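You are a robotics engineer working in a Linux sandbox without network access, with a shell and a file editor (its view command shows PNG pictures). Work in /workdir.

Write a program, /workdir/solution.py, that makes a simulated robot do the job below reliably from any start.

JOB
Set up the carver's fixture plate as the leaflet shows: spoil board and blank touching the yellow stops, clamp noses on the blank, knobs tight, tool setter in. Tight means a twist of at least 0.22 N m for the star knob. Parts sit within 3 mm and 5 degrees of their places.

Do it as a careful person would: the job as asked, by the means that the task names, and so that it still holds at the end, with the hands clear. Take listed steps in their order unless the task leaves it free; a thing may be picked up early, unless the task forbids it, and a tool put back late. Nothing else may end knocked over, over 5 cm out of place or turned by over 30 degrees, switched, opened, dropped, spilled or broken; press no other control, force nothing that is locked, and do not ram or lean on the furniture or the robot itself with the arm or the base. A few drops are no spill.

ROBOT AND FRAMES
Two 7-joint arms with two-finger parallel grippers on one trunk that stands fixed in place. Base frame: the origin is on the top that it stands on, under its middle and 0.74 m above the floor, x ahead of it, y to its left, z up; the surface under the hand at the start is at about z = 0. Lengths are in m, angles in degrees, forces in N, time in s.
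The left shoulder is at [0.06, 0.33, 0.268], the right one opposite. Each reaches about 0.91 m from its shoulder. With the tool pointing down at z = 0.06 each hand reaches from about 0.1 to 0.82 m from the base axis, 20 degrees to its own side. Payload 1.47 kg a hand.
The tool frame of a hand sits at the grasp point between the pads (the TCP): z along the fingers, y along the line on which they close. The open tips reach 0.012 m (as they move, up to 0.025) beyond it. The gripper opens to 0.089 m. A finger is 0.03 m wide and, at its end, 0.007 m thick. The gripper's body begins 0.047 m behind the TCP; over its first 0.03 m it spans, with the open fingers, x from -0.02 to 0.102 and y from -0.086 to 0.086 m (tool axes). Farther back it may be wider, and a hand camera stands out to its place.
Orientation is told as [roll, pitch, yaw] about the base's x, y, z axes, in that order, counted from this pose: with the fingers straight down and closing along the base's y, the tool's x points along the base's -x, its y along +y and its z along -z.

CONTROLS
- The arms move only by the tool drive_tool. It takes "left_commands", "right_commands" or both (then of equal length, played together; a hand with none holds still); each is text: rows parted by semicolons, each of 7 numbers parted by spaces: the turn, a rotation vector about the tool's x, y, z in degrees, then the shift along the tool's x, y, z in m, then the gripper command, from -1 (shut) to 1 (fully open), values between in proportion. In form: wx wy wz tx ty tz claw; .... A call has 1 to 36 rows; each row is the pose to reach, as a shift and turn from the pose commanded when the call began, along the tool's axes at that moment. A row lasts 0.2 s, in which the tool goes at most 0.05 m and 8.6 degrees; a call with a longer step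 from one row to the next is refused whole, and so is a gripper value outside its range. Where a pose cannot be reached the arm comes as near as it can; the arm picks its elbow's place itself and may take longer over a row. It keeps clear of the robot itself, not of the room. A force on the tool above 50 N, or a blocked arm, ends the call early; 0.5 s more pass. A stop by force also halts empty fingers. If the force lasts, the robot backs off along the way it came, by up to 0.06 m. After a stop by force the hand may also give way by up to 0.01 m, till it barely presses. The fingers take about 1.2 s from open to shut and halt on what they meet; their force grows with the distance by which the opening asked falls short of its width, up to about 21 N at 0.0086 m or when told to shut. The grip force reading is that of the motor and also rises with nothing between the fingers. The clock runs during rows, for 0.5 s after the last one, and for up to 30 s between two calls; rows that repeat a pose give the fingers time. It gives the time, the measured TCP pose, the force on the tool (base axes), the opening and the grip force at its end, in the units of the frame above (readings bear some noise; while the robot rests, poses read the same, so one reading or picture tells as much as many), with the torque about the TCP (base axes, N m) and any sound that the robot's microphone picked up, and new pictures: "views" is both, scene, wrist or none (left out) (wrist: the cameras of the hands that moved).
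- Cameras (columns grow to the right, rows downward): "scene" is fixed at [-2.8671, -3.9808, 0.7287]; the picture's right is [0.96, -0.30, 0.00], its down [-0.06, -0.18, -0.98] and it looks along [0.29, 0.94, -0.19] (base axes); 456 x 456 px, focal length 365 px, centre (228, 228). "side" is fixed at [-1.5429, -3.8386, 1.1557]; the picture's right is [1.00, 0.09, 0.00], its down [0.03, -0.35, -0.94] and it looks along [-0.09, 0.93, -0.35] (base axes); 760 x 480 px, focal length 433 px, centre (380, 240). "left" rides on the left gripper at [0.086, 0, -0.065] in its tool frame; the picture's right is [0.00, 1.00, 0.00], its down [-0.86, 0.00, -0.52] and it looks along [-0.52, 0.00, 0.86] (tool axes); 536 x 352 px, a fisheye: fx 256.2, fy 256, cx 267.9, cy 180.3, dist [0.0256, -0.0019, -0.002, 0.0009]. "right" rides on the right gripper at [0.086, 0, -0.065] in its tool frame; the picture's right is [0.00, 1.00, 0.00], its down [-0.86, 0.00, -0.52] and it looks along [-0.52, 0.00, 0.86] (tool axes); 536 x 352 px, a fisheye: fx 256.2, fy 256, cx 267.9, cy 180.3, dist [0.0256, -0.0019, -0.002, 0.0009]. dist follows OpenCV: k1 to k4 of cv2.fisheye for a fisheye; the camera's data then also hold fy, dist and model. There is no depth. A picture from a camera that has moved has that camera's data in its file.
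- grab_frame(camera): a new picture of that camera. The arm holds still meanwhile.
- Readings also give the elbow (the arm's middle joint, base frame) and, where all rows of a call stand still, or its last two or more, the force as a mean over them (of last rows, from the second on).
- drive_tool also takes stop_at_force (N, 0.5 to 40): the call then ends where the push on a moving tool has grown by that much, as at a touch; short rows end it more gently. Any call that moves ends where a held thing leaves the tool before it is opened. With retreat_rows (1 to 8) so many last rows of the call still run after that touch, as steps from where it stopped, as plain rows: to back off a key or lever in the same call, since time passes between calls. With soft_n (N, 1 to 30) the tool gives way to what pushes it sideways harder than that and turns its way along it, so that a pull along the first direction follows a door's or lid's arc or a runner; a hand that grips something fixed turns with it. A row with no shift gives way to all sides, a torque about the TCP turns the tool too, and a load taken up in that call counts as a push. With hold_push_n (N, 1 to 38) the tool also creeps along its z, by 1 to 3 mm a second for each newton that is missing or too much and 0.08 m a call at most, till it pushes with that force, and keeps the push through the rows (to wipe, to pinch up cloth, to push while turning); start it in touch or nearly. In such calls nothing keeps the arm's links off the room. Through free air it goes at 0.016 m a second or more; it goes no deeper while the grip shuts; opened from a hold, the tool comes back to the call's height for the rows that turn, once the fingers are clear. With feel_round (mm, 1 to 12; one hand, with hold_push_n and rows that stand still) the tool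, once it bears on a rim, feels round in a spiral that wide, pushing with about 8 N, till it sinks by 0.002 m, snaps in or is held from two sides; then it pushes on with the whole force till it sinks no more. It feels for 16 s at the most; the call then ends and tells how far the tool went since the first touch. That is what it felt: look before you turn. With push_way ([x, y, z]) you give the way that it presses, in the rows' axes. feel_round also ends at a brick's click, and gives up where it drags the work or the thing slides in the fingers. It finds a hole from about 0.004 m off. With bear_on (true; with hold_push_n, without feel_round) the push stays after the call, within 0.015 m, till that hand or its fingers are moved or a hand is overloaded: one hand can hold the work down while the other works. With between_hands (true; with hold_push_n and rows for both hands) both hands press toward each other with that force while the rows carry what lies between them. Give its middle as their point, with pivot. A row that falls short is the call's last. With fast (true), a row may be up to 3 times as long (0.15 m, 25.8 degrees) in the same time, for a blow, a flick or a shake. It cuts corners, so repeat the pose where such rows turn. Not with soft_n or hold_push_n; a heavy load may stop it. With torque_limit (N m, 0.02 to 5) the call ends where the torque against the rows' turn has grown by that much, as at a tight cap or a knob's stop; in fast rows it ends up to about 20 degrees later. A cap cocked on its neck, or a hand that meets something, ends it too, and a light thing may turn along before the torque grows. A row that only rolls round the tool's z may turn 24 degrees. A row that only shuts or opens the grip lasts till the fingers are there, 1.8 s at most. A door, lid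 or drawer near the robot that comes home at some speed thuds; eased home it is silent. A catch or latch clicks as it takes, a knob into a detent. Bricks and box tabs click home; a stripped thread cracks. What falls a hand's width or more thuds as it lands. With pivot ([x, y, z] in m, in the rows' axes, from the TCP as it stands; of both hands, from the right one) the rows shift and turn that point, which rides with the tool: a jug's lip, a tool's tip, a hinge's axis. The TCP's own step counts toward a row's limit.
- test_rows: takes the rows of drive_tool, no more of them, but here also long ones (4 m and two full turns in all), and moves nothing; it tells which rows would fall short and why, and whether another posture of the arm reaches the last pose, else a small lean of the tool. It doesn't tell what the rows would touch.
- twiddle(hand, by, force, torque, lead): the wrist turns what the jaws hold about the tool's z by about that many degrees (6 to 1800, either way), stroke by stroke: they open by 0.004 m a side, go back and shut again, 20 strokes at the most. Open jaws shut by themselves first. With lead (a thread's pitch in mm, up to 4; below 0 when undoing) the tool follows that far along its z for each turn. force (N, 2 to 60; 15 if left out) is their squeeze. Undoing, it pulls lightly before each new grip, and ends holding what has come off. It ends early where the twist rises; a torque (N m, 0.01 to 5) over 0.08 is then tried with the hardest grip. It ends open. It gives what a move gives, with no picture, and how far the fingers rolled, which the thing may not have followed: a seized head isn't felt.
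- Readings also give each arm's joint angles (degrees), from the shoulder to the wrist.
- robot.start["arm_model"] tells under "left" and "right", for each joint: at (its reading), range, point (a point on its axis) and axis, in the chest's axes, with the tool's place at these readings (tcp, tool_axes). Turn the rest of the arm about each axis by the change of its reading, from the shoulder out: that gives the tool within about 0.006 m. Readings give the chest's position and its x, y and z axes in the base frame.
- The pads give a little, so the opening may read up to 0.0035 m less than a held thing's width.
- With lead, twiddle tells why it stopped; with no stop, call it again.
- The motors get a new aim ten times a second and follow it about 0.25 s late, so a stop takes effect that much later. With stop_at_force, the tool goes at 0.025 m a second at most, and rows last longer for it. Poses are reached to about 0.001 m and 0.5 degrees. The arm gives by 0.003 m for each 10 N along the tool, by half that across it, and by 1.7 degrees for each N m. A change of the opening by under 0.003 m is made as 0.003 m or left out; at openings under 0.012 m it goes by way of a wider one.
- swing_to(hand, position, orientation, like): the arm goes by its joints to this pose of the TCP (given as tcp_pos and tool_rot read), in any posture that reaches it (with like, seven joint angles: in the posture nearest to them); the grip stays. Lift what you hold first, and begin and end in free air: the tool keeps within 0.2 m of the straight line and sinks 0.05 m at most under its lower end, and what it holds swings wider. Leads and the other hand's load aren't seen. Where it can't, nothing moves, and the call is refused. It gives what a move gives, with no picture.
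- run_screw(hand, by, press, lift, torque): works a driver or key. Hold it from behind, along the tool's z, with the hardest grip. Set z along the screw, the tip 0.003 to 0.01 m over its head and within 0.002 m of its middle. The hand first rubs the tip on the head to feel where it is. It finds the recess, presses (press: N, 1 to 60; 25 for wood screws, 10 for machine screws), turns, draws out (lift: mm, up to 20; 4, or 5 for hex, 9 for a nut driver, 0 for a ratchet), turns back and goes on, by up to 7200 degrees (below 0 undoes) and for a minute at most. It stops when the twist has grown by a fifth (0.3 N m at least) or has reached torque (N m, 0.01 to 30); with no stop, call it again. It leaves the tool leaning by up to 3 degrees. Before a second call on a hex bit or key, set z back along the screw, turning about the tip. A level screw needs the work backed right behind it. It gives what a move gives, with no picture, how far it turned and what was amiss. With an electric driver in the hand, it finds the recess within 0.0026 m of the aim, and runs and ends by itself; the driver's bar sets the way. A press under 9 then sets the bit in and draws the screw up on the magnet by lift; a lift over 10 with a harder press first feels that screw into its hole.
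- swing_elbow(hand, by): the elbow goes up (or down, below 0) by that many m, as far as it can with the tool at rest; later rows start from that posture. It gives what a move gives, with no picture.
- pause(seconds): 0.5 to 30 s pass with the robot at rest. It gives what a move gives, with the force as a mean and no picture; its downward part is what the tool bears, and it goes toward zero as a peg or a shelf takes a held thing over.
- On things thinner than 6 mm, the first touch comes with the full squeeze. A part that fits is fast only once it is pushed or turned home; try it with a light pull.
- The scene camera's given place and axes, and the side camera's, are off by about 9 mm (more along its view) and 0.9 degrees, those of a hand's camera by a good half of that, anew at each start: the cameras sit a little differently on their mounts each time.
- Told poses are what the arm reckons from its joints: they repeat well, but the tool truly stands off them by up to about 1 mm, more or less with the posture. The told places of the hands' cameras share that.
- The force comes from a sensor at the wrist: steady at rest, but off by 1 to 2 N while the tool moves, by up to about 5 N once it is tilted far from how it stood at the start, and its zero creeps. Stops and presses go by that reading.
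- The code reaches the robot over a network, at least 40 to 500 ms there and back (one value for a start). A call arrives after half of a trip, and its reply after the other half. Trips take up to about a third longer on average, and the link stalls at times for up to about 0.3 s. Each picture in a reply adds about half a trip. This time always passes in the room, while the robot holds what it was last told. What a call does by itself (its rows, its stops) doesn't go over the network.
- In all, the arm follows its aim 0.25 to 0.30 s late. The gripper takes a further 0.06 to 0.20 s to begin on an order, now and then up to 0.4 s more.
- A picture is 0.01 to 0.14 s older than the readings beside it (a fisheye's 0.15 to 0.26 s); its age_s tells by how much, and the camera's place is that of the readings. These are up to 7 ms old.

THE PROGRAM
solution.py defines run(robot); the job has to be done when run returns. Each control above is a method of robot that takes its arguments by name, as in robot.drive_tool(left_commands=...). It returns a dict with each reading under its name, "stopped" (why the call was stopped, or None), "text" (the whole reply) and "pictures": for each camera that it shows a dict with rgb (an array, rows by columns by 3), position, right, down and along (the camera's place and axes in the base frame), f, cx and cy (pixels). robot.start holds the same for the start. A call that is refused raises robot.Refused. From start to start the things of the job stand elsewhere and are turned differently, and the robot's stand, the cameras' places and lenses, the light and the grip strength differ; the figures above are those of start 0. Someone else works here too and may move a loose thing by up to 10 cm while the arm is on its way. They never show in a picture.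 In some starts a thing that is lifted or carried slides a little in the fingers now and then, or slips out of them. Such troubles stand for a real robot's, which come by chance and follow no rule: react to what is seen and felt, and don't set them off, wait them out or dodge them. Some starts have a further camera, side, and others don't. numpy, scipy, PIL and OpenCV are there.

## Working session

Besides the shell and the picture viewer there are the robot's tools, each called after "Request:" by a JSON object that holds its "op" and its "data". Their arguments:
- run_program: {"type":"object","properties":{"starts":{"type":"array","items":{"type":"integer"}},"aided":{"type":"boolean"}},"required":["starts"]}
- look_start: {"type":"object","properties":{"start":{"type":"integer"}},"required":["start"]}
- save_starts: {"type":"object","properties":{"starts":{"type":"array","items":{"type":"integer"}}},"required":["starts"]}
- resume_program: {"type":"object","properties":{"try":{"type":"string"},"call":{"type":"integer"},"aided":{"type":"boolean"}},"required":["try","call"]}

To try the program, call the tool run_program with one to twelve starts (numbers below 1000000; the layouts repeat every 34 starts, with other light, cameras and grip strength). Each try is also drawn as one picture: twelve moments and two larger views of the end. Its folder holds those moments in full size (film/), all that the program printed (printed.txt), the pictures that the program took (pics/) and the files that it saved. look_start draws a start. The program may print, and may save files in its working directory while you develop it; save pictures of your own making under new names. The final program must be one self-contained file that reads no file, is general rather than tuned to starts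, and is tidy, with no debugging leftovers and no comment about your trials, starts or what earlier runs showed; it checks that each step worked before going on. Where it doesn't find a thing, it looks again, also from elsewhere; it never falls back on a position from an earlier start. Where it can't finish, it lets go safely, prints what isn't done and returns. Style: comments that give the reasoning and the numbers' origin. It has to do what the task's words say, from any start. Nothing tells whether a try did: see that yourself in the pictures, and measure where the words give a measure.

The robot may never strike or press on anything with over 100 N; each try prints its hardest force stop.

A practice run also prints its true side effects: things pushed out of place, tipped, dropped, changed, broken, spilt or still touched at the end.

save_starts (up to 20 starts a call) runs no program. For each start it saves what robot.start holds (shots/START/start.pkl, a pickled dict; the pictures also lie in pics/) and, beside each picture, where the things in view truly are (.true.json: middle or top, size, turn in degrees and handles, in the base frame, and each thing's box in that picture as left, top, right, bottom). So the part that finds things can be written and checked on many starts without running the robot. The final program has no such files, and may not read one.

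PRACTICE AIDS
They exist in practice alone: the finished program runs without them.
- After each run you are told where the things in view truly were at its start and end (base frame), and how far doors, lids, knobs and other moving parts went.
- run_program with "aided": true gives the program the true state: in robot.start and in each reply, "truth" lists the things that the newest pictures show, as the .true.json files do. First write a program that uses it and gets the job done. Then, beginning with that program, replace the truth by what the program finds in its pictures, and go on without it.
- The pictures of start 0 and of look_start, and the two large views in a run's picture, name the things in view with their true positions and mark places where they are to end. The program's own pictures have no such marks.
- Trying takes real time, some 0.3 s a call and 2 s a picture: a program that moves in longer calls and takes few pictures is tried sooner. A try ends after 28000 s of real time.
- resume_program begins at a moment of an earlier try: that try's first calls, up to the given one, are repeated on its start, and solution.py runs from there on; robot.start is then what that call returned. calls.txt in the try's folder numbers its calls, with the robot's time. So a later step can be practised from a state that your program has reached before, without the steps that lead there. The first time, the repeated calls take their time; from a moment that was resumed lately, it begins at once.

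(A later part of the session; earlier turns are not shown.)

```bash
cd /workdir && cat src/b_vision.py
```

```text
# --------------------------------------------------------------------------------------- seeing

ANY = "any colour"


def sample(image, uv):
    uv = uv.astype(np.float32)
    flat = uv.reshape(len(uv), -1, 2)
    out = cv2.remap(image, flat[..., 0], flat[..., 1], cv2.INTER_LINEAR, borderMode=cv2.BORDER_REPLICATE)
    return out.reshape(uv.shape[:-1] + image.shape[2:])


def chroma(rgb):
    """Log ratios red/green and green/blue, which shade leaves alone, and log brightness."""
    log = np.log(cv2.GaussianBlur(rgb.astype(np.float32), (0, 0), 0.8) + 3)
    return log[..., 0] - log[..., 1], log[..., 1] - log[..., 2], log[..., 1]


def bench_tint(rgb):
    """The bench's colour ratios in a wide view, which cancel the camera's colour cast.

    Nearly all of such a view is grey or the yellower bench, so the two are split on green/blue.
    """
    a, b, light = chroma(rgb)
    pale = (abs(a - 0.1) < 0.3) & (abs(b - 0.12) < 0.33) & (light > np.log(60))
    a, b = a[pale], b[pale]
    split = np.percentile(b, [5, 95]).mean()
    for _ in range(6):
        split = (np.median(b[b > split]) + np.median(b[b <= split])) / 2
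    return np.median(a[b > split]), np.median(b[b > split])


class View:
    """A hand camera's picture, with the pose of the tool that it rode on.

    The images derived from it take 12 MB, so only those in use are kept; copies of a view share them.
    """

    def __init__(self, picture, side, tool, mount, tint):
        self.rgb = np.asarray(picture["rgb"])
        self.focal = np.array([picture["f"], picture.get("fy", picture["f"])])
        self.centre = np.array([picture["cx"], picture["cy"]])
        self.dist = np.asarray(picture["dist"])
        self.side, self.tool, self.tint = side, tool, tint
        self.set_mount(mount)
        # The lens draws a circle of about 280 px; outside it the picture is black.
        v, u = np.indices(self.rgb.shape[:2])
        self.clear = np.hypot(u - self.centre[0], v - self.centre[1]) < 1.03 * self.focal[0]
        self.clear[:2] = self.clear[-2:] = self.clear[:, :2] = self.clear[:, -2:] = False
        self.on_bench = self.clear.copy()
        self.painted = {}

    def __hash__(self):
        return id(self.rgb)

    def __eq__(self, other):
        return self.rgb is other.rgb

    @functools.lru_cache(4)
    def colours(self):
        """The two colour ratios against the bench's, and the brightness."""
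        a, b, light = chroma(self.rgb)
        return a - self.tint[0], b - self.tint[1], light

    @functools.lru_cache(4)
    def linear(self):
        """Blur mixes light linearly, so edges are located in gamma-free values."""
        return cv2.GaussianBlur((self.rgb.astype(np.float32) / 255) ** 2.2, (0, 0), 0.5)

    def set_mount(self, mount):
        self.T = self.tool @ mount
        self.eye = self.T[:3, 3]

    def local(self, points):
        return (np.asarray(points) - self.eye) @ self.T[:3, :3]

    def lens(self, local):
        r = np.hypot(local[..., 0], local[..., 1]) + 1e-12
        theta = np.minimum(np.arctan2(r, local[..., 2]), 1.6)
        bent = theta * np.polyval([*self.dist[::-1], 1], theta ** 2)
        return self.centre + self.focal * local[..., :2] * (bent / r)[..., None]

    def project(self, points):
        return self.lens(self.local(points))

    def ground(self, uv, level):
        """Where the rays through pixels meet a level plane; rays that miss it end far away."""
        d = (np.asarray(uv) - self.centre) / self.focal
        bent = theta = norm(d, axis=-1, keepdims=True) + 1e-12
        for _ in range(4):
            theta = bent / np.polyval([*self.dist[::-1], 1], theta ** 2)
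        ray = np.concatenate([d / bent * np.sin(theta), np.cos(theta)], -1) @ self.T[:3, :3].T
        return self.eye + ray * (level - self.eye[2]) / np.minimum(ray[..., 2:], -1e-3)

    def at(self, mask, uv):
        """A mask's values at pixels, False outside the picture."""
        u, v = np.round(uv[..., 0]).astype(int), np.round(uv[..., 1]).astype(int)
        inside = (u >= 0) & (u < mask.shape[1]) & (v >= 0) & (v < mask.shape[0])
        return inside & mask[v * inside, u * inside]

    def cover(self, bodies, grow=0):
        """The pixels that convex bodies (corners in the base frame) cover."""
        mask = np.zeros(self.clear.shape, np.uint8)
        for corners in bodies:
            local = self.local(corners)
            if local[:, 2].max() < 0.005:
                continue
            local[:, 2] = np.maximum(local[:, 2], 0.005)
            rim = local[cv2.convexHull((local[:, :2] / local[:, 2:]).astype(np.float32), returnPoints=False)[:, 0]]
            # Straight edges bend in a fisheye, so each is drawn in pieces.
            t = np.linspace(0, 1, 2 + 60 // len(rim), endpoint=False)[:, None]
            rim = (rim[:, None] * (1 - t) + np.roll(rim, -1, 0)[:, None] * t).reshape(-1, 3)
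            cv2.fillPoly(mask, [np.round(self.lens(rim) * 8).astype(np.int32)], 1, shift=3)
        return cv2.dilate(mask, disc(grow)) > 0

    @functools.lru_cache(12)
    def mask(self, shape):
        """How much each pixel looks like the shape's colour, from 0 to 1.

        The limits lie between the parts' typical ratios against the bench: yellow (0.2, 1.4),
        red (1.3, -0.1), blue (-0.6, -0.8), green (-0.85, 0.35), wood (0.2, 0.1), any grey
        (-0.1, -0.25). They lean toward grey because glare pales the colours.
        """
        a, b, _ = self.colours()
        if shape.kind is STOP:
            return ramp(b - 0.6 * np.maximum(a, 0), 0.3, 0.55) * ramp(a, -0.35, -0.2) * ramp(a, 0.7, 0.5)
        if shape.kind is POST:
            return ramp(a - 0.8 * b, 0.35, 0.6) * ramp(a, 0.22, 0.38)
        if shape.kind is CLAMP:
            return ramp(-a - b, 0.55, 0.8) * ramp(-b, 0.33, 0.45)
        if shape.kind is SETTER:
            return ramp(b - a, 0.08, 0.28) * ramp(-a, 0.1, 0.24)
        if shape.kind is KNOB:
            return self.knob_mask()
        return ramp(a - 0.25 * b, 0.05, 0.11) * ramp(a, 0.5, 0.38) * ramp(b, 0.55, 0.42)

    def knob_mask(self):
        """A knob is colourless and darker than what lies round it; in glare only a little darker.

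        Its sides take the bench's tint, but are 1.7 darker (log units) where shadows are 1.1 at most.
        """
        a, b, light = self.colours()
        small = cv2.resize(light, None, fx=0.25, fy=0.25, interpolation=cv2.INTER_AREA)
        around = cv2.morphologyEx(small, cv2.MORPH_CLOSE, np.ones((25, 25), np.uint8))
        darker = cv2.resize(around, light.shape[::-1]) - light
        grey = ramp(np.hypot(a + 0.09, b + 0.25), 0.26, 0.16)
        on_bench = ramp(darker, 0.12, 0.3) * ramp(-b, 0.09, 0.17) * self.on_bench
        side = ramp(darker, 1.15, 1.45) * ramp(np.hypot(a + 0.03, b + 0.08), 0.2, 0.12)
        return np.maximum(grey * np.maximum(ramp(darker, 0.55, 0.85), on_bench), side)

    def wood_kind(self, patch):
        """Against the bench round it, the blank is 0.0 yellower and 0.5 darker (log units),
        the spoil board 0.06 and 0.25, the block 0.19 and 0.05."""
        a, b, light = self.colours()
        around = (cv2.dilate(patch.astype(np.uint8), disc(14)) > 0) & self.clear & (abs(a) < 0.06) & (abs(b) < 0.12)
        tone = np.median(b[patch])
        if around.sum() > 50:
            darker = np.percentile(light[around], 70) - np.median(light[patch])
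            tone += 0.08 * (0.38 - darker) - np.median(b[around])
        return BLANK if tone < 0.028 else SPOIL if tone < 0.135 else BLOCK

    def edges(self, shape, uv, normal, search):
        """How far along each outward normal the shape's colour ends (px), and where it does.

        In place of a shape, DARK asks for the end of a dark patch and ANY for any change of colour.
        """
        steps = np.arange(-search - 3, search + 3.1, 0.5)
        along = uv[:, None] + normal[:, None] * steps[:, None]
        if shape is ANY:
            values = np.dstack([sample(image, along) for image in self.colours()]) * (1, 1, 0.6)
        else:
            values = sample(self.colours()[2], along) / -0.6 if shape is DARK else sample(self.mask(shape), along)
        total = np.cumsum(values, 1)
        k = np.arange(6, len(steps) - 6)
        drop = (total[:, k - 1] - total[:, k - 5] - total[:, k + 4] + total[:, k]) / 4
        if shape is ANY:
            change = norm(drop, axis=2)
            drop = (change == maximum_filter1d(change, 7, axis=1)) * change / (change + 0.08)
        best = (drop - 0.15 * abs(steps[k]) / search).argmax(1)
        offset, found = steps[k][best], drop[np.arange(len(uv)), best] > 0.5
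        # The true edge lies where the colour is half way from the inside's to the outside's.
        for _ in range(2):
            across = offset[:, None] + np.linspace(-2.5, 2.5, 11)
            colours = sample(self.linear(), uv[:, None] + normal[:, None] * across[..., None])
            span = colours[:, :1] - colours[:, -1:]
            share = ((colours - colours[:, -1:]) * span).sum(2) / ((span ** 2).sum(2) + 1e-9)
            share = np.clip(share, 0, 1)
            offset = offset + np.clip(0.5 * (share.sum(1) - 0.5) - 2.5, -1, 1)
        return offset, found

    def outline(self, shape, T):
        """Points (part frame) on the visible outline, their pixels and their outward normals."""
        local = [self.local(apply(T, piece)) for piece in shape.pieces]
        flat = [self.focal * p[:, :2] / np.maximum(p[:, 2:], 0.01) for p in local]
        hulls = [cv2.convexHull(p.astype(np.float32), returnPoints=False)[:, 0] for p in flat]
        rims = [p[hull] for p, hull in zip(flat, hulls)]
        sides = [np.roll(rim, -1, 0) - rim for rim in rims]
        points, ahead = [], []
        for n, (piece, hull) in enumerate(zip(shape.pieces, hulls)):
            ends = np.r_[0, np.cumsum(norm(sides[n], axis=1))]
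            spots = np.arange(0.5, ends[-1], max(1.5, ends[-1] / 250))
            i = np.searchsorted(ends, spots) - 1
            t = ((spots - ends[i]) / (ends[i + 1] - ends[i]))[:, None]
            spot, free = rims[n][i] + t * sides[n][i], np.ones(len(i), bool)
            for m in set(range(len(rims))) - {n}:
                outward = unit(sides[m])[:, ::-1] * (1, -1)
                free &= ((spot[:, None] - rims[m]) * outward).sum(2).max(1) > 0.7
            start, end = piece[hull[i]], piece[np.roll(hull, -1)[i]]
            points.append((start + t * (end - start))[free])
            ahead.append((start + t * (end - start) + 0.0005 * unit(end - start))[free])
        points = np.vstack(points)
        uv = self.project(apply(T, points))
        normal = unit(self.project(apply(T, np.vstack(ahead))) - uv)[:, ::-1] * (1, -1)
        seen = self.at(self.usable(shape), uv)
        return points[seen], uv[seen], normal[seen]

    def usable(self, shape):
        """Pixels that are neither hidden nor painted in the shape's colour."""
        return self.clear & ~self.painted[shape.kind] if shape.kind in self.painted else self.clear

    def silhouette(self, shape, T):
        """The shape's own colour as a small 0/1 picture, and that picture's top left pixel."""
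        rims = [self.project(apply(T, piece)) for piece in shape.pieces]
        if shape.radius > 0.08:
            rims = [self.project(apply(T, shape.skin[::7]))]
        origin = np.floor(np.vstack(rims).min(0)).astype(int)
        size = np.ceil(np.vstack(rims).max(0)).astype(int) - origin + 1
        image = np.zeros(size[::-1], np.float32)
        sight = unit(self.eye - apply(T, shape.middle))
        marks = [self.project(apply(T, c)) for c, facing in shape.marks if sight @ T[:3, :3] @ facing > 0.15]
        for value, group in ((1, rims), (0, marks)):
            for rim in group:
                cv2.fillConvexPoly(image, cv2.convexHull(np.round((rim - origin) * 8).astype(np.int32)), value, shift=3)
        return image, origin

    def agreement(self, shape, T):
        """Shares of the silhouette that are in plain sight, and of those that have the colour."""
        image, origin = self.silhouette(shape, T)
        uv = np.argwhere(image > 0)[:, ::-1] + origin
        uv = uv[self.at(self.usable(shape), uv)]
        return len(uv) / max(image.sum(), 1), self.mask(shape)[uv[:, 1], uv[:, 0]].mean() if len(uv) else 0.0


# How far a pose may stray from its first guess: shifts along, then turns (radians) about x, y, z.
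RESTING = np.array([0.05, 0.05, 0.0003, 0.004, 0.004, 0.5])
ANYHOW = np.array([0.05, 0.05, 0.006, 0.3, 0.3, 0.5])


def fit(shape, guess, views, leeway=RESTING, axes=np.eye(3), searches=(8, 5, 3, 3), colour=None):
    """Move a pose until the shape's outline lies on the edges in the views.

    Returns the pose and its misfit: 0 if every outline point has an edge on it, 1 if none has
    one within 1.5 px. Blur fattens or thins a shape, so each view gets an outline width of its
    own; all but the last may also slip a little, as the arm's error differs with its posture.
    """
    T, state = guess, np.zeros(6 + 3 * len(views))
    pivot = apply(guess, shape.middle)
    prior = np.r_[leeway, [0.3, 0.4, 0.4] * (len(views) - 1), 0.3, 0.01, 0.01] ** -2.0
    for search in (*searches, None):
        rows, gaps, total = [], [], 0
        for n, view in enumerate(views):
            points, uv, normal = view.outline(shape, T)
            if len(points) < 8:
                continue
            own = np.kron(np.eye(len(views))[n], np.c_[np.ones(len(uv)), normal])
            offset, found = view.edges(colour or shape, uv + normal * (own @ state[6:])[:, None], normal, search or 3)
            total += len(points)
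            world = apply(T, points)
            moves = [*axes.T, *(np.cross(axis, world - apply(T, shape.middle)) for axis in axes.T)]
            slopes = [((view.project(world + 1e-5 * move) - uv) * normal).sum(1) / 1e-5 for move in moves]
            rows.append(np.c_[np.transpose(slopes), own][found])
            gaps.append(offset[found])
        if not rows:
            return T, 1.0
        rows, gaps = np.vstack(rows), np.concatenate(gaps)
        if search is None:
            return T, 1 - np.maximum(1 - (gaps / 1.5) ** 2, 0).sum() / total
        step = np.zeros(len(state))
        for scale in (search, search / 2, search / 4, search / 5):
            # Neighbouring edge points err together, so each counts as if it were good to 1 px only.
            weight = 1 / (1 + ((gaps - rows @ step) / scale) ** 2) ** 2
            step = np.linalg.solve(rows.T * weight @ rows + np.diag(prior), rows.T @ (weight * gaps) - prior * state)
        state += step
        T = (shift(pivot + axes @ state[:3]) @ pose(Rotation.from_rotvec(axes @ state[3:6]).as_matrix())
             @ shift(-pivot) @ guess)


def blobs(mask, least):
    """(pixels, middle) of each patch of a mask that is at least so large, the largest first."""
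    count, labels, stats, middles = cv2.connectedComponentsWithStats(mask.astype(np.uint8))
    order = 1 + np.argsort(-stats[1:, cv2.CC_STAT_AREA])
    return [(labels == k, middles[k]) for k in order if stats[k, cv2.CC_STAT_AREA] >= least]


def guess_poses(view, shape, patch, levels):
    """The few resting poses that best account for a patch of colour, each with its rarity."""
    pixels = np.argwhere(patch)[:, ::-1]
    low, high, middle = pixels.min(0), pixels.max(0), pixels.mean(0)
    rim = int(1.3 * shape.radius * view.focal[0] / norm(view.ground(middle, max(levels)) - view.eye)) + 4
    # A covered pixel counts +1 if it belongs to the patch, -1 if it has another colour, 0 if hidden.
    evidence = np.where(patch, 1, np.minimum(2 * view.mask(shape) - 1, 0)) * view.usable(shape)
    evidence = np.pad(evidence.astype(np.float32), rim)[low[1]:high[1] + 2 * rim + 1, low[0]:high[0] + 2 * rim + 1]
    scored = []
    for level, (turned, yaws, rarity) in itertools.product(levels, shape.rests):
        for yaw in yaws:
            rest = turn(Z, yaw) @ turned
            height = apply(shape.resting(rest, (0, 0), level), shape.middle)[2]
            image, origin = view.silhouette(shape, shape.resting(rest, view.ground(middle, height), level))
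            if (np.array(image.shape) <= evidence.shape).all():
                _, score, _, corner = cv2.minMaxLoc(cv2.matchTemplate(evidence, image, cv2.TM_CCORR))
                spot = view.ground(middle + low - rim + corner - origin, height)
                scored.append((score * (1 - rarity), shape.resting(rest, spot, level), rarity + 0.1 * (level > min(levels))))
    scored.sort(key=lambda guess: -guess[0])
    guesses = []
    for score, T, rarity in scored:
        fresh = all(norm(rotation_between(T, other)) > 0.5 or abs(T[2, 3] - other[2, 3]) > 0.005 for other, _ in guesses)
        # The upright pose is always tried, as it is by far the likeliest.
        first_upright = T[2, 2] > 0.9 and not any(other[2, 2] > 0.9 for other, _ in guesses)
        if score > 0 and (first_upright or (fresh and len(guesses) < 4 and score > 0.8 * scored[0][0])):
            guesses.append((T, rarity))
    return guesses


def hole_doubt(view, T):
    """A clamp's outline is nearly the same both ways round; the dark hole tells its nose end."""
    if abs(T[2, 2]) < 0.7:
        return 0.0
    face = lathe((0.002, 0.01 * (T[2, 2] > 0)))
    hole, other = (view.project(apply(T, face + sign * CLAMP_HOLE)) for sign in (1, -1))
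    blue = view.colours()[2] + np.log(view.mask(CLAMP) + 0.3)
    return 0.3 * ramp(sample(blue, hole).mean() - sample(blue, other).mean(), -0.1, 0.2)


class Part:
    """One thing on the bench, in the pose that best suits the views that show it.

    held: its pose in the tool frame while it is in a hand; place: its pose on the plate once fitted.
    """

    def __init__(self, shape, guesses, views):
        self.shape, self.held, self.place, self.handled = shape, None, None, False
        self.settle(guesses, views)

    def settle(self, guesses, views):
        def tried(guess, rarity, leeway):
            T, misfit = fit(self.shape, guess, views, leeway)
            # It cannot have sunk into what it lies on.
            T = shift(max(self.shape.lowest(guess) * (leeway is RESTING) - self.shape.lowest(T), 0) * Z) @ T
            doubt = hole_doubt(views[-1], T) if self.shape is CLAMP else 0
            return misfit + rarity + doubt, misfit, T, rarity

        results = sorted((tried(T, rarity, RESTING) for T, rarity in guesses), key=lambda result: result[0])
        self.guesses = [(T, rarity) for _, _, T, rarity in results]
        if results[0][1] > 0.25 and spread(views, apply(results[0][2], self.shape.middle)) > 25:
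            # It may lean on something, which only views from different sides can tell.
            results += [tried(T, rarity + 0.13, ANYHOW) for T, rarity in self.guesses[:3]]
        _, self.misfit, self.T, _ = min(results, key=lambda result: result[0])
        self.views = views

    def take_in(self, sighting):
        """Weigh a new sighting together with the earlier views that bear it out."""
        earlier = [view for view in self.views if sighting.shown_in(view)]
        earlier.sort(key=lambda view: -norm(view.eye - sighting.middle))
        kept = self.guesses[:1] if earlier and self.shape is sighting.shape else []
        self.shape = sighting.shape
        self.settle(sighting.guesses + kept, earlier[-2:] + sighting.views)

    def shown_in(self, view):
        seen, coloured = view.agreement(self.shape, self.T)
        return seen > 0.6 and coloured > 0.55

    @property
    def middle(self):
        return apply(self.T, self.shape.middle)

    @property
    def range(self):
        return min((norm(self.middle - view.eye) for view in self.views), default=1.0)

    @property
    def certain(self):
        """Seen from close by; anything but a plain upright pose also needs a second view."""
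        return self.range < 0.27 and self.misfit < 0.45 and (self.lean < 3 or spread(self.views, self.middle) > 25)

    @property
    def lean(self):
        return angle(self.T[:3, 2], Z)

    @property
    def bodies(self):
        return [apply(self.T, piece) for piece in (*self.shape.pieces, *(corners for corners, _ in self.shape.marks))]


def spread(views, point):
    """The widest angle between the lines on which views see a point."""
    return max(angle(a.eye - point, b.eye - point) for a in views for b in views)


def sight_circle(view, plate, xy, radius, shape):
    """The pixel of the middle of a ring or hole on the plate, or None if its rim isn't all seen."""
    spokes = lathe((1, 0))
    centre = np.array([*xy, 0.0])
    for search in (5, 2):
        rim = centre + radius * spokes
        uv = view.project(apply(plate, rim))
        outward = view.project(apply(plate, rim + 0.001 * spokes)) - uv
        if not view.at(view.clear, uv).all():
            return None
        offset, found = view.edges(shape, uv, unit(outward), search)
        grown = 0.001 * offset / norm(outward, axis=1)
        for limit in (0.003, 0.001, 0.0005):
            if found.sum() < 19:
                return None
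            terms = np.c_[spokes[:, :2], np.ones(len(spokes))]
            change = np.linalg.lstsq(terms[found], grown[found], rcond=None)[0]
            found &= abs(grown - terms @ change) < limit
        centre[:2] += change[:2]
    return view.project(apply(plate, centre)) if found.sum() >= 19 and abs(change[2]) < 0.0012 else None


def find_plate(views):
    """A rough pose of the plate from its pattern of coloured rings, or None."""
    marks = [(shape, view.ground(middle, PLATE_TOP)[:2]) for view in views for shape in (STOP, POST, SETTER)
             for _, middle in blobs((view.mask(shape) > 0.5) & view.clear, 20)]
    if not marks:
        return None
    spots = np.array([spot for _, spot in marks])
    rings = np.array([xy for xy, _, _ in RINGS])
    alike = np.array([[shape is colour for shape, _ in marks] for _, _, colour in RINGS])
    best = (4.0, None)
    for (i, m), (j, n) in itertools.combinations(np.argwhere(alike), 2):
        drawn, seen = rings[j] - rings[i], spots[n] - spots[m]
        if i == j or abs(norm(drawn) - norm(seen)) > 0.012:
            continue
        T = turn(Z, np.degrees(np.arctan2(seen[1], seen[0]) - np.arctan2(drawn[1], drawn[0])))
        T[:3, 3] = [*((spots[m] + spots[n] - T[:2, :2] @ (rings[i] + rings[j])) / 2), PLATE_TOP]
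        gaps = norm((rings @ T[:2, :2].T + T[:2, 3])[:, None] - spots, axis=2) + ~alike
        score = np.maximum(1 - (gaps.min(1) / 0.015) ** 2, 0).sum()
        if score > best[0]:
            best = (score, T)
    return best[1]


def calibrate(views, plate):
    """The camera's true mount and the plate's pose, from views with the wrist turned in between.

    A mount error turns with the wrist while the plate stays put, which tells the two apart; the
    rings' known spacing gives the camera's height. Returns the mount, the plate and the rms (px).
    """
    def unpack(v):
        return (CAMERA_MOUNT @ pose(Rotation.from_rotvec(v[3:6]).as_matrix(), v[:3]),
                shift([v[6], v[7], 0]) @ plate @ turn(Z, np.degrees(v[8])))

    def gaps(v):
        mount, found = unpack(v)
        for view in views:
            view.set_mount(mount)
        errors = [view.project(apply(found, [*xy, 0])) - uv for view, xy, uv in sightings]
        return np.r_[np.ravel(errors), v[:3] / 0.01, v[3:6] / 0.02]

    sightings, v = [], np.zeros(9)
    for view in views:
        rough = find_plate([view])
        if rough is not None:
            sightings += [(view, xy, uv) for xy, radius, shape in RINGS
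                          if (uv := sight_circle(view, rough, xy, radius, shape)) is not None]
    for _ in range(3):
        if len(sightings) < 12:
            return None, None, np.inf
        result = least_squares(gaps, v, x_scale=0.001, loss="soft_l1", f_scale=0.4)
        v, errors = result.x, gaps(result.x)[:-6]
        sightings = [(view, xy, uv) for view in views for xy, radius, shape in CIRCLES
                     if (uv := sight_circle(view, unpack(v)[1], xy, radius, shape)) is not None]
    return *unpack(v), np.sqrt(np.mean(errors ** 2))


def plate_seen_from(view, plate, near):
    """The plate as this one view has it, best near a point: cancels the arm's posture error."""
    rows, gaps = [], []
    for xy, radius, shape in CIRCLES:
        uv = sight_circle(view, plate, xy, radius, shape)
        if uv is not None:
            spot = apply(plate, [*xy, 0])
            error = 0.2 + 4 * norm((spot - near)[:2])
            rows.append((view.project(spot + 1e-4 * np.eye(3)) - view.project(spot)).T / 1e-4 / error)
            gaps.append((uv - view.project(spot)) / error)
    if len(rows) < 2:
        return plate
    rows, gaps = np.vstack(rows), np.concatenate(gaps)
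    # The arm is told to within about 1 mm, and most of that is already in its own calibration.
    move = least_squares(lambda d: np.r_[rows @ d - gaps, d / (0.001, 0.001, 0.0005)], np.zeros(3),
                         x_scale=0.001, loss="soft_l1").x
    return shift(move) @ plate


def bench_share(views, points):
    """For points on the bench's level: how often they have its colour, and how often they are seen."""
    hits, seen = 0, 0
    for view in views:
        uv = view.project(points)
        visible = view.at(view.clear, uv)
        a, b, _ = view.colours()
        hits = hits + (visible & view.at((abs(a) < 0.11) & (abs(b) < 0.125), uv))
        seen = seen + visible
    return hits, seen


def bench_edge(views, start, direction, across):
    """How far from start the bench's colour reaches along a direction, over a strip across it."""
    steps = np.arange(0, 0.9, 0.005)
    points = start + steps[:, None, None] * direction + across[:, None] * np.cross(Z, direction)
    hits, seen = bench_share(views, points)
    # The edge is where the evidence for the bench's colour stops adding up.
    last = np.cumsum(hits.sum(1) - 0.3 * seen.sum(1)).argmax()
    return steps[last] if hits[last].any() and seen[last + 1:last + 8].sum() >= 20 else None


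def find_leaflet(views, plate):
    """The leaflet's pose: bench colour lies just outside its foot and lower sides, none inside."""
    foot, side = np.linspace(-0.205, 0.205, 30), np.linspace(0.005, 0.1, 10)
    slope = unit(LEAFLET_BODY[1] - LEAFLET_BODY[0])

    def border(inset):
        return np.vstack([np.outer(foot, Y) + inset * (slope if inset > 0 else X)]
                         + [np.outer(side, slope) + sign * (0.21 - inset) * Y for sign in (1, -1)])

    best = plate @ shift([0.19, 0, -PLATE_TOP])
    for inset, reach, swing, count in ((0.02, 0.14, 6, 15), (0.008, 0.024, 3, 9), (0.003, 0.006, 1, 7)):
        steps = np.linspace(-reach, reach, count)
        poses = [best @ shift([x, y, 0]) @ turn(Z, a) for x in steps for y in steps for a in np.linspace(-swing, swing, 5)]
        inside, outside = (np.array([apply(T, points) for T in poses]) for points in (border(inset), border(-inset)))
        scores = bench_share(views, outside)[0].sum(1) - 2 * bench_share(views, inside)[0].sum(1)
        best = poses[scores.argmax()]
    return best
```

```bash
cd /workdir && cat src/c_motion.py
```

```text
# --------------------------------------------------------------------------------------- moving

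# Apart from the leaflet, the highest thing is a knob set on its stud's tip, at 0.086 m.
CLUTTER = 0.09
HOVER = CLUTTER + 0.015
# Air to leave round the arm's links, which settle up to 0.01 m off the planned posture, and round
# the hand and the robot's own parts, whose places are known better. On its way it takes more.
AIR, CLOSE_AIR, WAY_AIR = 0.016, 0.006, 0.028
# How much of that air may be gone once the arm has settled.
SETTLING = 0.0055
# swing_to wants this much more than drive_tool toward the mast and the other arm.
SWING_AIR = 0.01
# The robot's own guard zones have their margin built in; rows may still land 1 mm off.
GUARD_AIR = 0.002
# Joint travel left unused: elbow and wrist never pass through straight, where the arm's way is
# hard to foresee, and near the last joint's limit drive_tool would swing the elbow out instead.
JOINT_RESERVE = np.radians([(8, 8), (8, 8), (8, 8), (35, 6), (6, 6), (103, 35), (22, 22)])
# With the upper arm twisted further than this (radians), swing_to often finds no way on.
PLAIN_TWIST = 1.5
# An idle arm waits folded high over its own shoulder, where the other can pass under it.
REST = np.radians([0, -30, 0, 70, 0, 125, 0])
# A joint's weight in the length of a way: the first ones move the most.
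JOINT_WEIGHTS = np.array([1, 1, 0.8, 0.8, 0.5, 0.5, 0.3])
# The right arm's links as balls, sized from the other hand's pictures; the left is its mirror image.
# Each is (joint that carries it, x, y, z from the shoulder with all joints at zero, radius).
LINK_BALLS = np.array([
    (0, 0, 0, 0, 0.066), (1, 0, 0.073, 0, 0.062), (1, 0, 0.073, 0.06, 0.06), (1, 0, 0.071, 0.113, 0.06),
    (1, 0, 0, 0.13, 0.057), (2, 0, 0, 0.19, 0.056), (2, 0.005, 0.012, 0.255, 0.057), (2, 0.052, 0.035, 0.293, 0.057),
    (3, 0.052, -0.02, 0.293, 0.056), (3, 0.052, -0.075, 0.293, 0.059), (3, 0.014, -0.075, 0.335, 0.058),
    (3, -0.025, -0.063, 0.375, 0.058), (3, -0.025, 0, 0.385, 0.056), (3, -0.025, 0, 0.44, 0.056),
    (4, -0.025, 0, 0.49, 0.055), (4, -0.025, -0.035, 0.54, 0.048), (4, -0.025, -0.054, 0.59, 0.047),
    (4, -0.025, -0.048, 0.637, 0.052), (5, -0.025, 0.016, 0.636, 0.054), (5, -0.065, 0, 0.636, 0.052),
    (6, -0.101, 0, 0.64, 0.056), (6, -0.101, 0, 0.707, 0.052)])


def hand_balls(opening):
    """The gripper and its camera as (x, y, z, radius) in the tool frame."""
    w, tip = opening / 2, tip_reach(opening)
    pairs = [(0, w + 0.005, tip - 0.014, 0.019), (0, w + 0.012, tip - 0.046, 0.022),
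             (0, min(w + 0.022, 0.06), tip - 0.08, 0.03), (0.003, 0.028, -0.075, 0.037), (0, 0.022, -0.122, 0.045)]
    single = [(-0.04, 0, -0.1, 0.03), (0.058, 0, -0.107, 0.026), (0.092, 0, -0.081, 0.029)]
    return np.array(pairs + [(x, -y, z, r) for x, y, z, r in pairs] + single)


def ball_gap(points, balls):
    """How far each point lies outside the nearest of some balls."""
    return (cdist(points.reshape(-1, 3), balls[:, :3]) - balls[:, 3]).min(1).reshape(points.shape[:-1])


def apply_each(poses, points):
    return (poses[..., :3, :3] @ points[..., None])[..., 0] + poses[..., :3, 3]


def carry(tools, points):
    """Points of the tool frame in the base frame, for each of many tool poses."""
    return points @ tools[:, :3, :3].transpose(0, 2, 1) + tools[:, None, :3, 3]


class Room:
    """What the arms keep clear of. The bench stands in a corner, with walls left and ahead.

    Until they are seen, the walls count as close and the leaflet as standing anywhere.
    """

    def __init__(self):
        self.left, self.front = 0.48, 0.66
        self.leaflet = None

    @property
    def floor(self):
        return LEAFLET_BODY[:, 2].max() + 0.01 if self.leaflet is None else CLUTTER

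    def gap(self, points):
        # The bench is 1.2 m wide; on the next one, nothing tall stands within 0.22 m of it.
        gaps = [self.left - points[..., 1], self.front - points[..., 0], points[..., 1] - self.left + 1.42]
        if self.leaflet is not None:
            local = apply(inv(self.leaflet), points)
            gaps.append((local @ LEAFLET_FACES[:, :3].T + LEAFLET_FACES[:, 3]).max(-1))
        return np.min(gaps, 0)


class Chain:
    """An arm's kinematics, for many postures (radians) at once."""

    def __init__(self, start, side):
        model = start["arm_model"][side]
        chest = pose(Rotation.from_matrix(np.transpose(start["chest axes"])).as_matrix(), start["chest position"])
        self.told = np.radians(model["at"])
        self.limits = np.radians(model["range"]) + JOINT_RESERVE * (1, -1)
        self.points = apply(chest, model["point"])
        self.axes = unit(np.array(model["axis"]) @ chest[:3, :3].T)
        self.tool = chest @ pose(Rotation.from_matrix(np.transpose(model["tool_axes"])).as_matrix(), model["tcp"])
        self.shoulder = self.points[0]
        self.column = COLUMN + (*self.shoulder[:2], 0, 0)
        self.handed = np.sign(self.axes[0, 2])
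        self.carriers = LINK_BALLS[:, 0].astype(int)
        upright = self.shoulder + LINK_BALLS[:, 1:4] * (1, self.handed, 1)
        self.middles = apply_each(inv(self.moves(np.zeros((1, 7)))[0, self.carriers]), upright)

    def moves(self, q):
        """How each link has moved from the posture for which the model was told."""
        K = np.cross(np.eye(3), self.axes[:, None])
        change = (q - self.told)[..., None, None]
        moves = np.tile(np.eye(4), (len(q), 7, 1, 1))
        moves[..., :3, :3] += np.sin(change) * K + (1 - np.cos(change)) * (K @ K)
        moves[..., :3, 3] = self.points - apply_each(moves, self.points)
        for joint in range(1, 7):
            moves[:, joint] = moves[:, joint - 1] @ moves[:, joint]
        return moves

    def forward(self, q):
        """The tool poses, and a point on and the direction of each joint's axis."""
        moves = self.moves(q)
        points = apply_each(moves, self.points)
        return moves[:, 6] @ self.tool, points, apply_each(moves, self.points + self.axes) - points

    def solve(self, targets, q):
        """The postures nearest to q that reach the targets, as drive_tool picks them, and which do."""
        q, todo = q.copy(), np.arange(len(q))
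        for _ in range(25):
            tools, points, axes = self.forward(q[todo])
            turns = Rotation.from_matrix(targets[todo, :3, :3] @ tools[:, :3, :3].transpose(0, 2, 1)).as_rotvec()
            error = np.hstack([targets[todo, :3, 3] - tools[:, :3, 3], 0.3 * turns])
            J = np.concatenate([np.cross(axes, tools[:, None, :3, 3] - points), 0.3 * axes], 2)
            step = (J @ np.linalg.solve(J.transpose(0, 2, 1) @ J + 2e-4 * np.eye(6), error[..., None]))[..., 0]
            q[todo] += step / np.maximum(1, abs(step).max(1, keepdims=True) / 0.35)
            todo = todo[abs(error).max(1) > 2e-4]
            if not len(todo):
                break
        return q, ~np.isin(np.arange(len(q)), todo)

    def postures(self, targets):
        """All postures for each target, with the number of the target that each one reaches.

        With the last joint given, the wrist's place is known; that fixes the elbow's bend, and the
        rest follows in closed form, twice for the wrist and twice again for the shoulder.
        """
        def about(axis, angles):
            return Rotation.from_rotvec(np.outer(angles, axis)).as_matrix()

        def seen_from(R, v):
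            return (v[..., None, :] @ R)[:, 0]

        (tool,), (points,), _ = self.forward(np.zeros((1, 7)))
        upper, fore, hand = np.diff([points[1], points[3], points[5], tool[:3, 3]], axis=0)
        choices = itertools.product(range(len(targets)), np.linspace(*self.limits[6], 42)[1:-1], (1, -1))
        which, q7, branch = np.array(list(choices)).T
        which, twist = which.astype(int), self.handed * Z
        R6 = targets[which, :3, :3] @ tool[:3, :3].T @ about(twist, -q7)
        wrist = targets[which, :3, 3] - R6 @ hand - self.shoulder
        bend = ((wrist ** 2).sum(1) - upper @ upper - fore @ fore) / (2 * norm(upper) * norm(fore))
        q4 = np.radians(angle(upper, fore)) + np.arccos(np.clip(bend, -1, 1))
        in4, in6 = seen_from(about(Y, q4), upper) + fore, seen_from(R6, wrist)
        lean = in4[:, 2] / np.hypot(in6[:, 0], in6[:, 2])
        q6 = np.arctan2(-in6[:, 0], in6[:, 2]) + branch * np.arccos(np.clip(lean, -1, 1))
        R5 = R6 @ about(Y, -q6)
        in5 = seen_from(R5, wrist) * np.sign(in4[:, :1])
        q5 = self.handed * np.arctan2(-in5[:, 1], in5[:, 0])
        R3 = R5 @ about(twist, -q5) @ about(Y, -q4)
        q1, q3 = self.handed * np.arctan2([R3[:, 1, 2], R3[:, 2, 1]], [R3[:, 0, 2], -R3[:, 2, 0]])
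        q = np.c_[q1, np.arccos(np.clip(R3[:, 2, 2], -1, 1)), q3, q4, q5, q6, q7]
        q = np.vstack([q, q * (1, -1, 1, 1, 1, 1, 1) + (np.pi, 0, np.pi, 0, 0, 0, 0)])
        q = (q + np.pi) % (2 * np.pi) - np.pi
        keep = np.tile((abs(bend) < 1) & (abs(lean) < 1), 2) & self.allows(q)
        return q[keep], np.tile(which, 2)[keep]

    def guard_gap(self, points):
        """How far points lie outside the zone round this arm's column that the robot keeps its hands out of.

        By test_rows it is 0.068 m in radius, and set forward by 17 mm at the foot and 7 mm higher up.
        """
        x, y, z = np.moveaxis(points - self.shoulder * (1, 1, 0), -1, 0)
        return np.hypot(x - np.where(z < 0.095, 0.017, 0.007), y) - 0.068 + np.maximum(z - 0.19, 0)

    def allows(self, q):
        return ((q > self.limits[:, 0]) & (q < self.limits[:, 1])).all(1)

    def balls(self, q, hand):
        """The tool poses, and the middles and radii of the links' balls followed by the hand's."""
        moves = self.moves(q)
        tools = moves[:, 6] @ self.tool
        middles = np.concatenate([apply_each(moves[:, self.carriers], self.middles), carry(tools, hand[:, :3])], 1)
        return tools, middles, np.r_[LINK_BALLS[:, 4], hand[:, 3]]


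class Arm:
    """One arm with its hand and camera. load: the held part's corners in the tool frame."""

    def __init__(self, robot, side, room):
        self.robot, self.side, self.room = robot, side, room
        self.chain = Chain(robot.start, side)
        self.other = None
        self.mount, self.plate = CAMERA_MOUNT, None
        self.tint = bench_tint(np.asarray(robot.start["pictures"][side]["rgb"]))
        self.aim, self.load = FULL_OPENING, NO_LOAD
        self.tried, self.shunned = self.chain.told, []
        self.dice = np.random.default_rng(0)
        self.read(robot.start)

    def read(self, reply):
        rotation = Rotation.from_euler("xyz", reply[self.side + "_tool_rot"], degrees=True).as_matrix()
        self.T = pose(rotation, reply[self.side + "_tcp_pos"]) @ TOOL_DOWN
        self.q = np.radians(reply[self.side + "_joint angles"])
        self.opening = reply[self.side + "_opening"]
        self.force = np.array(reply[self.side + "_force"])
        self.reply = reply

    def call(self, control, **arguments):
        """Use one of the robot's controls; tells why it was stopped, if it was."""
        try:
            self.read(getattr(self.robot, control)(**arguments))
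        except self.robot.Refused as refusal:
            raise Trouble(f"{control} was refused: {refusal}") from None
        return self.reply["stopped"]

    def rows(self, poses):
        """Rows count from the measured pose, so the servo's steady error cancels out."""
        steps = [inv(self.T) @ T for T in poses]
        rows = [(*Rotation.from_matrix(step[:3, :3]).as_rotvec(degrees=True), *step[:3, 3], 2 * self.aim / FULL_OPENING - 1)
                for step in steps]
        return {self.side + "_commands": "; ".join(" ".join(f"{value:.5f}" for value in row) for row in rows)}

    def foreseen(self, poses):
        """The postures in which drive_tool would go through poses, beginning with the present one."""
        return np.vstack(list(itertools.accumulate(poses, lambda q, T: self.chain.solve(T[None], q)[0], initial=self.q[None])))

    def can_drive(self, poses):
        """Whether the robot finds that it can reach poses, and the arm would stay clear of the room in them."""
        air = self.clearance(self.foreseen(poses), self.opening, self.load, self.other.q, aloft=False)
        return air.min() > AIR - SETTLING and "fall short" not in self.robot.test_rows(**self.rows(poses))["text"]

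    def drive(self, poses, views="none", **options):
        """Go through poses, one a row."""
        for first in range(0, len(poses), 36):
            stopped = self.call("drive_tool", **self.rows(poses[first:first + 36]), views=views, **options)
            if stopped:
                return stopped
        return None

    def move(self, target, step=0.04, start=None, **options):
        """Go straight to a pose; start: where the line begins, if the tool stands a little off it."""
        return self.drive(line(self.T if start is None else start, target, step), **options)

    def feel(self, step):
        """Take a small step and tell the force on the tool once it rests.

        The pose's error is left alone: making up for it reverses joints, which jolts the tips by 2 mm.
        """
        self.drive([shift(step) @ self.T] * 4)
        return np.array(self.reply.get(self.side + "_mean force", self.force))

    def set_opening(self, opening):
        self.aim = float(np.clip(opening, 0, FULL_OPENING))
        self.drive([self.T] * 2)

    def picture(self):
        """Two still rows first, because a picture is up to 0.26 s older than the readings."""
        self.drive([self.T] * 2, views="wrist")
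        if self.side not in self.reply["pictures"]:
            self.call("grab_frame", camera=self.side)
        return self.view()

    def view(self):
        view = View(self.reply["pictures"][self.side], self.side, self.T, self.mount, self.tint)
        view.clear &= ~view.cover([apply(self.T, box(*size)) for size in hand_boxes(self.opening)[:9]], 2)
        return view

    def clearance(self, q, opening, load, other_q, aloft=True):
        """The least air round the arm in each posture; aloft: also under the hand and its load."""
        hand = hand_balls(opening)
        if len(load):
            # Five balls along the load's longest extent.
            middle = load.mean(0)
            along = np.linalg.svd(load - middle, full_matrices=False)[2][0]
            reach = (load - middle) @ along
            girth = norm(load - middle - np.outer(reach, along), axis=1).max()
            spots = middle + np.outer(np.linspace(-1, 1, 5) * max(abs(reach).max() - girth / 2, 0), along)
            hand = np.vstack([hand, np.c_[spots, np.full(5, girth)]])
        tools, middles, radii = self.chain.balls(q, hand)
        _, theirs, their_radii = self.other.chain.balls(other_q[None], hand_balls(FULL_OPENING))
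        robot = np.vstack([MAST, self.other.chain.column, np.c_[theirs[0], their_radii]])
        # Links can meet only if three or more joints lie between them.
        carriers = np.r_[self.chain.carriers, np.full(len(hand), 7)]
        near, far = np.nonzero(carriers[:, None] + 3 <= carriers)
        apart = [ball_gap(middles, robot) - radii - SWING_AIR * aloft,
                 (ball_gap(middles, self.chain.column) - radii)[:, carriers > 2],
                 norm(middles[:, near] - middles[:, far], axis=2) - radii[near] - radii[far]]
        shell = carry(tools, np.vstack([hand_shell(round(opening, 2)), load]))
        gaps = [gap + AIR - CLOSE_AIR for gap in (*apart, self.room.gap(shell))]
        gaps += [arm.chain.guard_gap(shell[:, :len(shell[0]) - len(load)]) + AIR - GUARD_AIR for arm in (self, self.other)]
        gaps += [(self.room.gap(middles) - radii)[:, (carriers > 0) & (carriers < 7)],
                 (middles[..., 2] - radii - self.room.floor + WAY_AIR)[:, (carriers > 1) & (carriers < 6)]]
        if aloft:
            gaps.append(shell[..., 2] - self.room.floor + WAY_AIR)
        return np.min([gap.reshape(len(q), -1).min(1) for gap in gaps], 0)

    def reach(self, tools, opening, load=NO_LOAD):
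        """For each tool pose, the best posture to come straight down on it from, and its cost.

        The cost is infinite where there is none. The other arm is taken to be at rest.
        """
        tools = np.array(tools)
        best, costs = np.zeros((len(tools), 7)), np.full(len(tools), np.inf)
        lifts = np.maximum(HOVER - carry(tools, np.vstack([hand_corners(opening), load]))[..., 2].min(1), 0)
        q, which = self.chain.postures(tools)
        # Prefer a plain posture near the present one, not stretched, with the last joint well in range.
        cost = (0.12 * norm((q - self.q) * JOINT_WEIGHTS, axis=1) + 0.25 * abs(q[:, 2]) + 0.25 * abs(q[:, 4])
                + 0.4 * ramp(abs(q[:, 6]), 2.0, 2.7) + 0.5 * ramp(q[:, 3], 0.9, 0.5) + (abs(q[:, 2]) > PLAIN_TWIST))
        # Each target's postures are tried from the cheapest on, four at a time.
        order = np.lexsort((cost, which))
        rank = np.arange(len(q)) - np.searchsorted(which[order], which[order])
        for batch in range(12):
            trying = order[(rank // 4 == batch) & (cost[order] < costs[which[order]])]
            posture, air = q[trying], np.full(len(trying), np.inf)
            for share in (0, 0.5, 1):
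                if len(trying):
                    raised = tools[which[trying]]
                    raised[:, 2, 3] += share * lifts[which[trying]]
                    posture, reached = self.chain.solve(raised, posture)
                    air = np.minimum(air, self.clearance(posture, opening, load, REST, aloft=share == 1))
                    keep = reached & self.chain.allows(posture) & (air > AIR)
                    trying, posture, air = trying[keep], posture[keep], air[keep]
            # A posture in which things went wrong costs more, and is given up after the third time.
            mishaps = ramp(cdist(posture, np.reshape(self.shunned, (-1, 7))), 0.5, 0.2).sum(1)
            totals = cost[trying] + 0.6 * ramp(air, WAY_AIR, AIR) + np.where(mishaps < 2.5, mishaps, np.inf)
            for n, above, total in zip(which[trying], posture, totals):
                if total < costs[n]:
                    best[n], costs[n] = above, total
        return best, costs

    def route(self, goal):
        """Postures that lead to the goal by straight joint moves, from a lazily checked road map."""
        def air(q):
            return self.clearance(q, self.opening, self.load, self.other.q)

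        def tilt(q):
            return np.degrees(np.arccos(np.clip(-self.chain.forward(q)[0][:, 2, 2], -1, 1)))

        def free(q):
            """Near the ends, which may be tight, less air has to do."""
            needed = (at_ends - 0.003 + 0.025 * cdist(q * JOINT_WEIGHTS, nodes[:2] * JOINT_WEIGHTS)).min(1)
            return (air(q) > np.minimum(needed, WAY_AIR)) & (tilt(q) < most_tilt) & (abs(q[:, 2]) < most_twist)

        nodes, verdicts = np.array([self.q, goal]), {}
        # swing_to keeps to the posture asked for only while the tool points more or less down.
        at_ends, most_tilt = air(nodes), max(45, tilt(nodes).max() + 5)
        most_twist = max(PLAIN_TWIST, *abs(nodes[:, 2])) + 0.2
        for spread in (None, 0, 0.25, 0.5, 0.9):
            if spread is not None:
                q = np.linspace(self.q, goal, 7).repeat(8, 0) + self.dice.normal(0, spread, (56, 7))
                raised = self.chain.forward(q)[0]
                raised[:, 2, 3] += np.tile(np.linspace(0.02, 0.23, 8), 7)
                raised[:, :3, :3] = Rotation.from_rotvec(np.cross(Z, raised[:, :3, 2])).as_matrix() @ raised[:, :3, :3]
                q = self.chain.solve(raised, q)[0]
                nodes = np.vstack([nodes, q[self.chain.allows(q) & free(q)]])
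            # Every further leg costs a halt; a length of zero means that there is no leg.
            lengths = cdist(nodes * JOINT_WEIGHTS, nodes * JOINT_WEIGHTS) + 0.3
            for _ in range(120):
                for leg in [leg for leg, fine in verdicts.items() if not fine]:
                    lengths[leg] = 0
                before = dijkstra(lengths, indices=0, return_predecessors=True)[1]
                way = [1]
                while way[0] > 0:
                    way.insert(0, before[way[0]])
                if way[0] < 0:
                    break
                for a, b in zip(way, way[1:]):
                    if (a, b) not in verdicts:
                        steps = 3 + int(norm((nodes[a] - nodes[b]) * JOINT_WEIGHTS) / 0.04)
                        verdicts[a, b] = free(np.linspace(nodes[a], nodes[b], steps)).all()
                if all(verdicts[leg] for leg in zip(way, way[1:])):
                    return nodes[way[1:]]
        raise Trouble(f"the {self.side} arm finds no free way")

    def rise(self):
        """Go straight up until the hand and its load are above everything on the bench.

        If the robot's guard holds it down, it first backs out the way the fingers point.
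        """
        for back in (0, 0.008, 0.016, 0.016):
            short = HOVER - apply(self.T, np.vstack([hand_corners(self.opening), self.load]))[:, 2].min()
            if short < 0.008:
                return None
            start = self.T @ shift(-back * Z)
            stopped = self.drive([start] * bool(back) + line(start, shift(short * Z) @ start, 0.025))
            if stopped:
                return stopped
        return "it cannot rise"

    def off(self, q):
        """How far the arm stands off a posture, from the elbow on: a plumb upper arm may turn on the spot."""
        here, there = self.chain.balls(np.array([self.q, q]), hand_balls(self.opening))[1]
        return norm(here - there, axis=1)[np.flatnonzero(self.chain.carriers > 1)[0]:].max()

    def legs(self, start, end):
        """swing_to moves all joints evenly unless the tool strays 0.2 m or sinks 0.05 m; such legs are halved."""
        path = self.chain.forward(np.linspace(start, end, 15))[0][:, :3, 3]
        if norm(path - np.linspace(path[0], path[-1], 15), axis=1).max() < 0.15 and path[:, 2].min() > path[[0, -1], 2].min() - 0.03:
            return [end]
        return self.legs(start, (start + end) / 2) + self.legs((start + end) / 2, end)

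    def swing(self, q):
        tools = self.chain.forward(np.linspace(self.q, q, 15))[0]
        angles = Rotation.from_matrix((tools[-1] @ TOOL_DOWN)[:3, :3]).as_euler("xyz", degrees=True)
        try:
            return self.call("swing_to", hand=self.side, position=tools[-1, :3, 3].tolist(), orientation=angles.tolist(),
                             like=np.degrees(q).tolist())
        except Trouble:
            # drive_tool can follow the same way, if the postures that it will pick are free too.
            rows = [T for a, b in zip(tools, tools[1:]) for T in line(a, b, 0.03)]
            postures = self.foreseen(rows)
            air = self.clearance(postures, self.opening, self.load, self.other.q)
            if air.min() < min(air[0] - 0.003, AIR) or not self.chain.allows(postures[-1:]):
                raise
            return self.drive(rows)

    def travel(self, goal):
        """Go to a posture above the bench's clutter; the way is planned anew if a leg ends off its posture."""
        self.tried = goal
        stopped = self.rise()
        for _ in range(4 * (not stopped and abs(goal - self.q).max() > 0.01)):
            for q in [q for leg in itertools.pairwise([self.q, *self.route(goal)]) for q in self.legs(*leg)]:
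                stopped = self.swing(q)
                if stopped or self.off(q) > 0.025 or abs(self.q - q).max() > 0.3:
                    break
            if stopped or self.off(goal) < 0.025:
                break
        if stopped:
            raise Trouble(f"the {self.side} arm was stopped on its way: {stopped}")
        if norm((self.chain.forward(goal[None])[0][0] - self.T)[:3, 3]) > 0.02:
            raise Trouble(f"the {self.side} arm does not get there")

    def retire(self):
        if abs(self.q - REST).max() > 0.15:
            self.travel(REST)


def line(start, end, step):
    """Poses from start to end, at most step and 7 degrees apart."""
    count = int(max(norm(end[:3, 3] - start[:3, 3]) / step, np.degrees(norm(rotation_between(start, end))) / 7)) + 1
    return [blend(start, end, (n + 1) / count) for n in range(count)]


class Relief:
    """The heights of things on the bench on a 1 mm grid, widened by each of several margins."""
    CORNER = np.array([-0.15, -0.85])
    MARGINS = (1, 2, 3, 5, 8, 12)

    def __init__(self, bodies):
        # Heights are stored in half millimetres.
        self.height = np.zeros((1700, 1000), np.uint8)
        for corners in sorted(bodies, key=lambda corners: corners[:, 2].max()):
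            rim = cv2.convexHull(np.round((corners[:, :2] - self.CORNER) * 8000).astype(np.int32))
            cv2.fillConvexPoly(self.height, rim, min(round(corners[:, 2].max() * 2000), 255), shift=3)
        self.widened = np.stack([cv2.dilate(self.height, disc(margin)) for margin in self.MARGINS], 2)

    def cells(self, points):
        cells = np.clip(np.round((points[..., :2] - self.CORNER) * 1000).astype(int), 0, (999, 1699))
        return cells[..., 1], cells[..., 0]

    def margin(self, points):
        """The widest margin (m) with which points can come straight down to where they are."""
        points = points[points[:, 2] < CLUTTER + 0.005]
        fits = (self.widened[self.cells(points)] / 2000 + 0.0008 < points[:, 2:]).all(0)
        return max(np.compress(fits, self.MARGINS), default=0) / 1000
```

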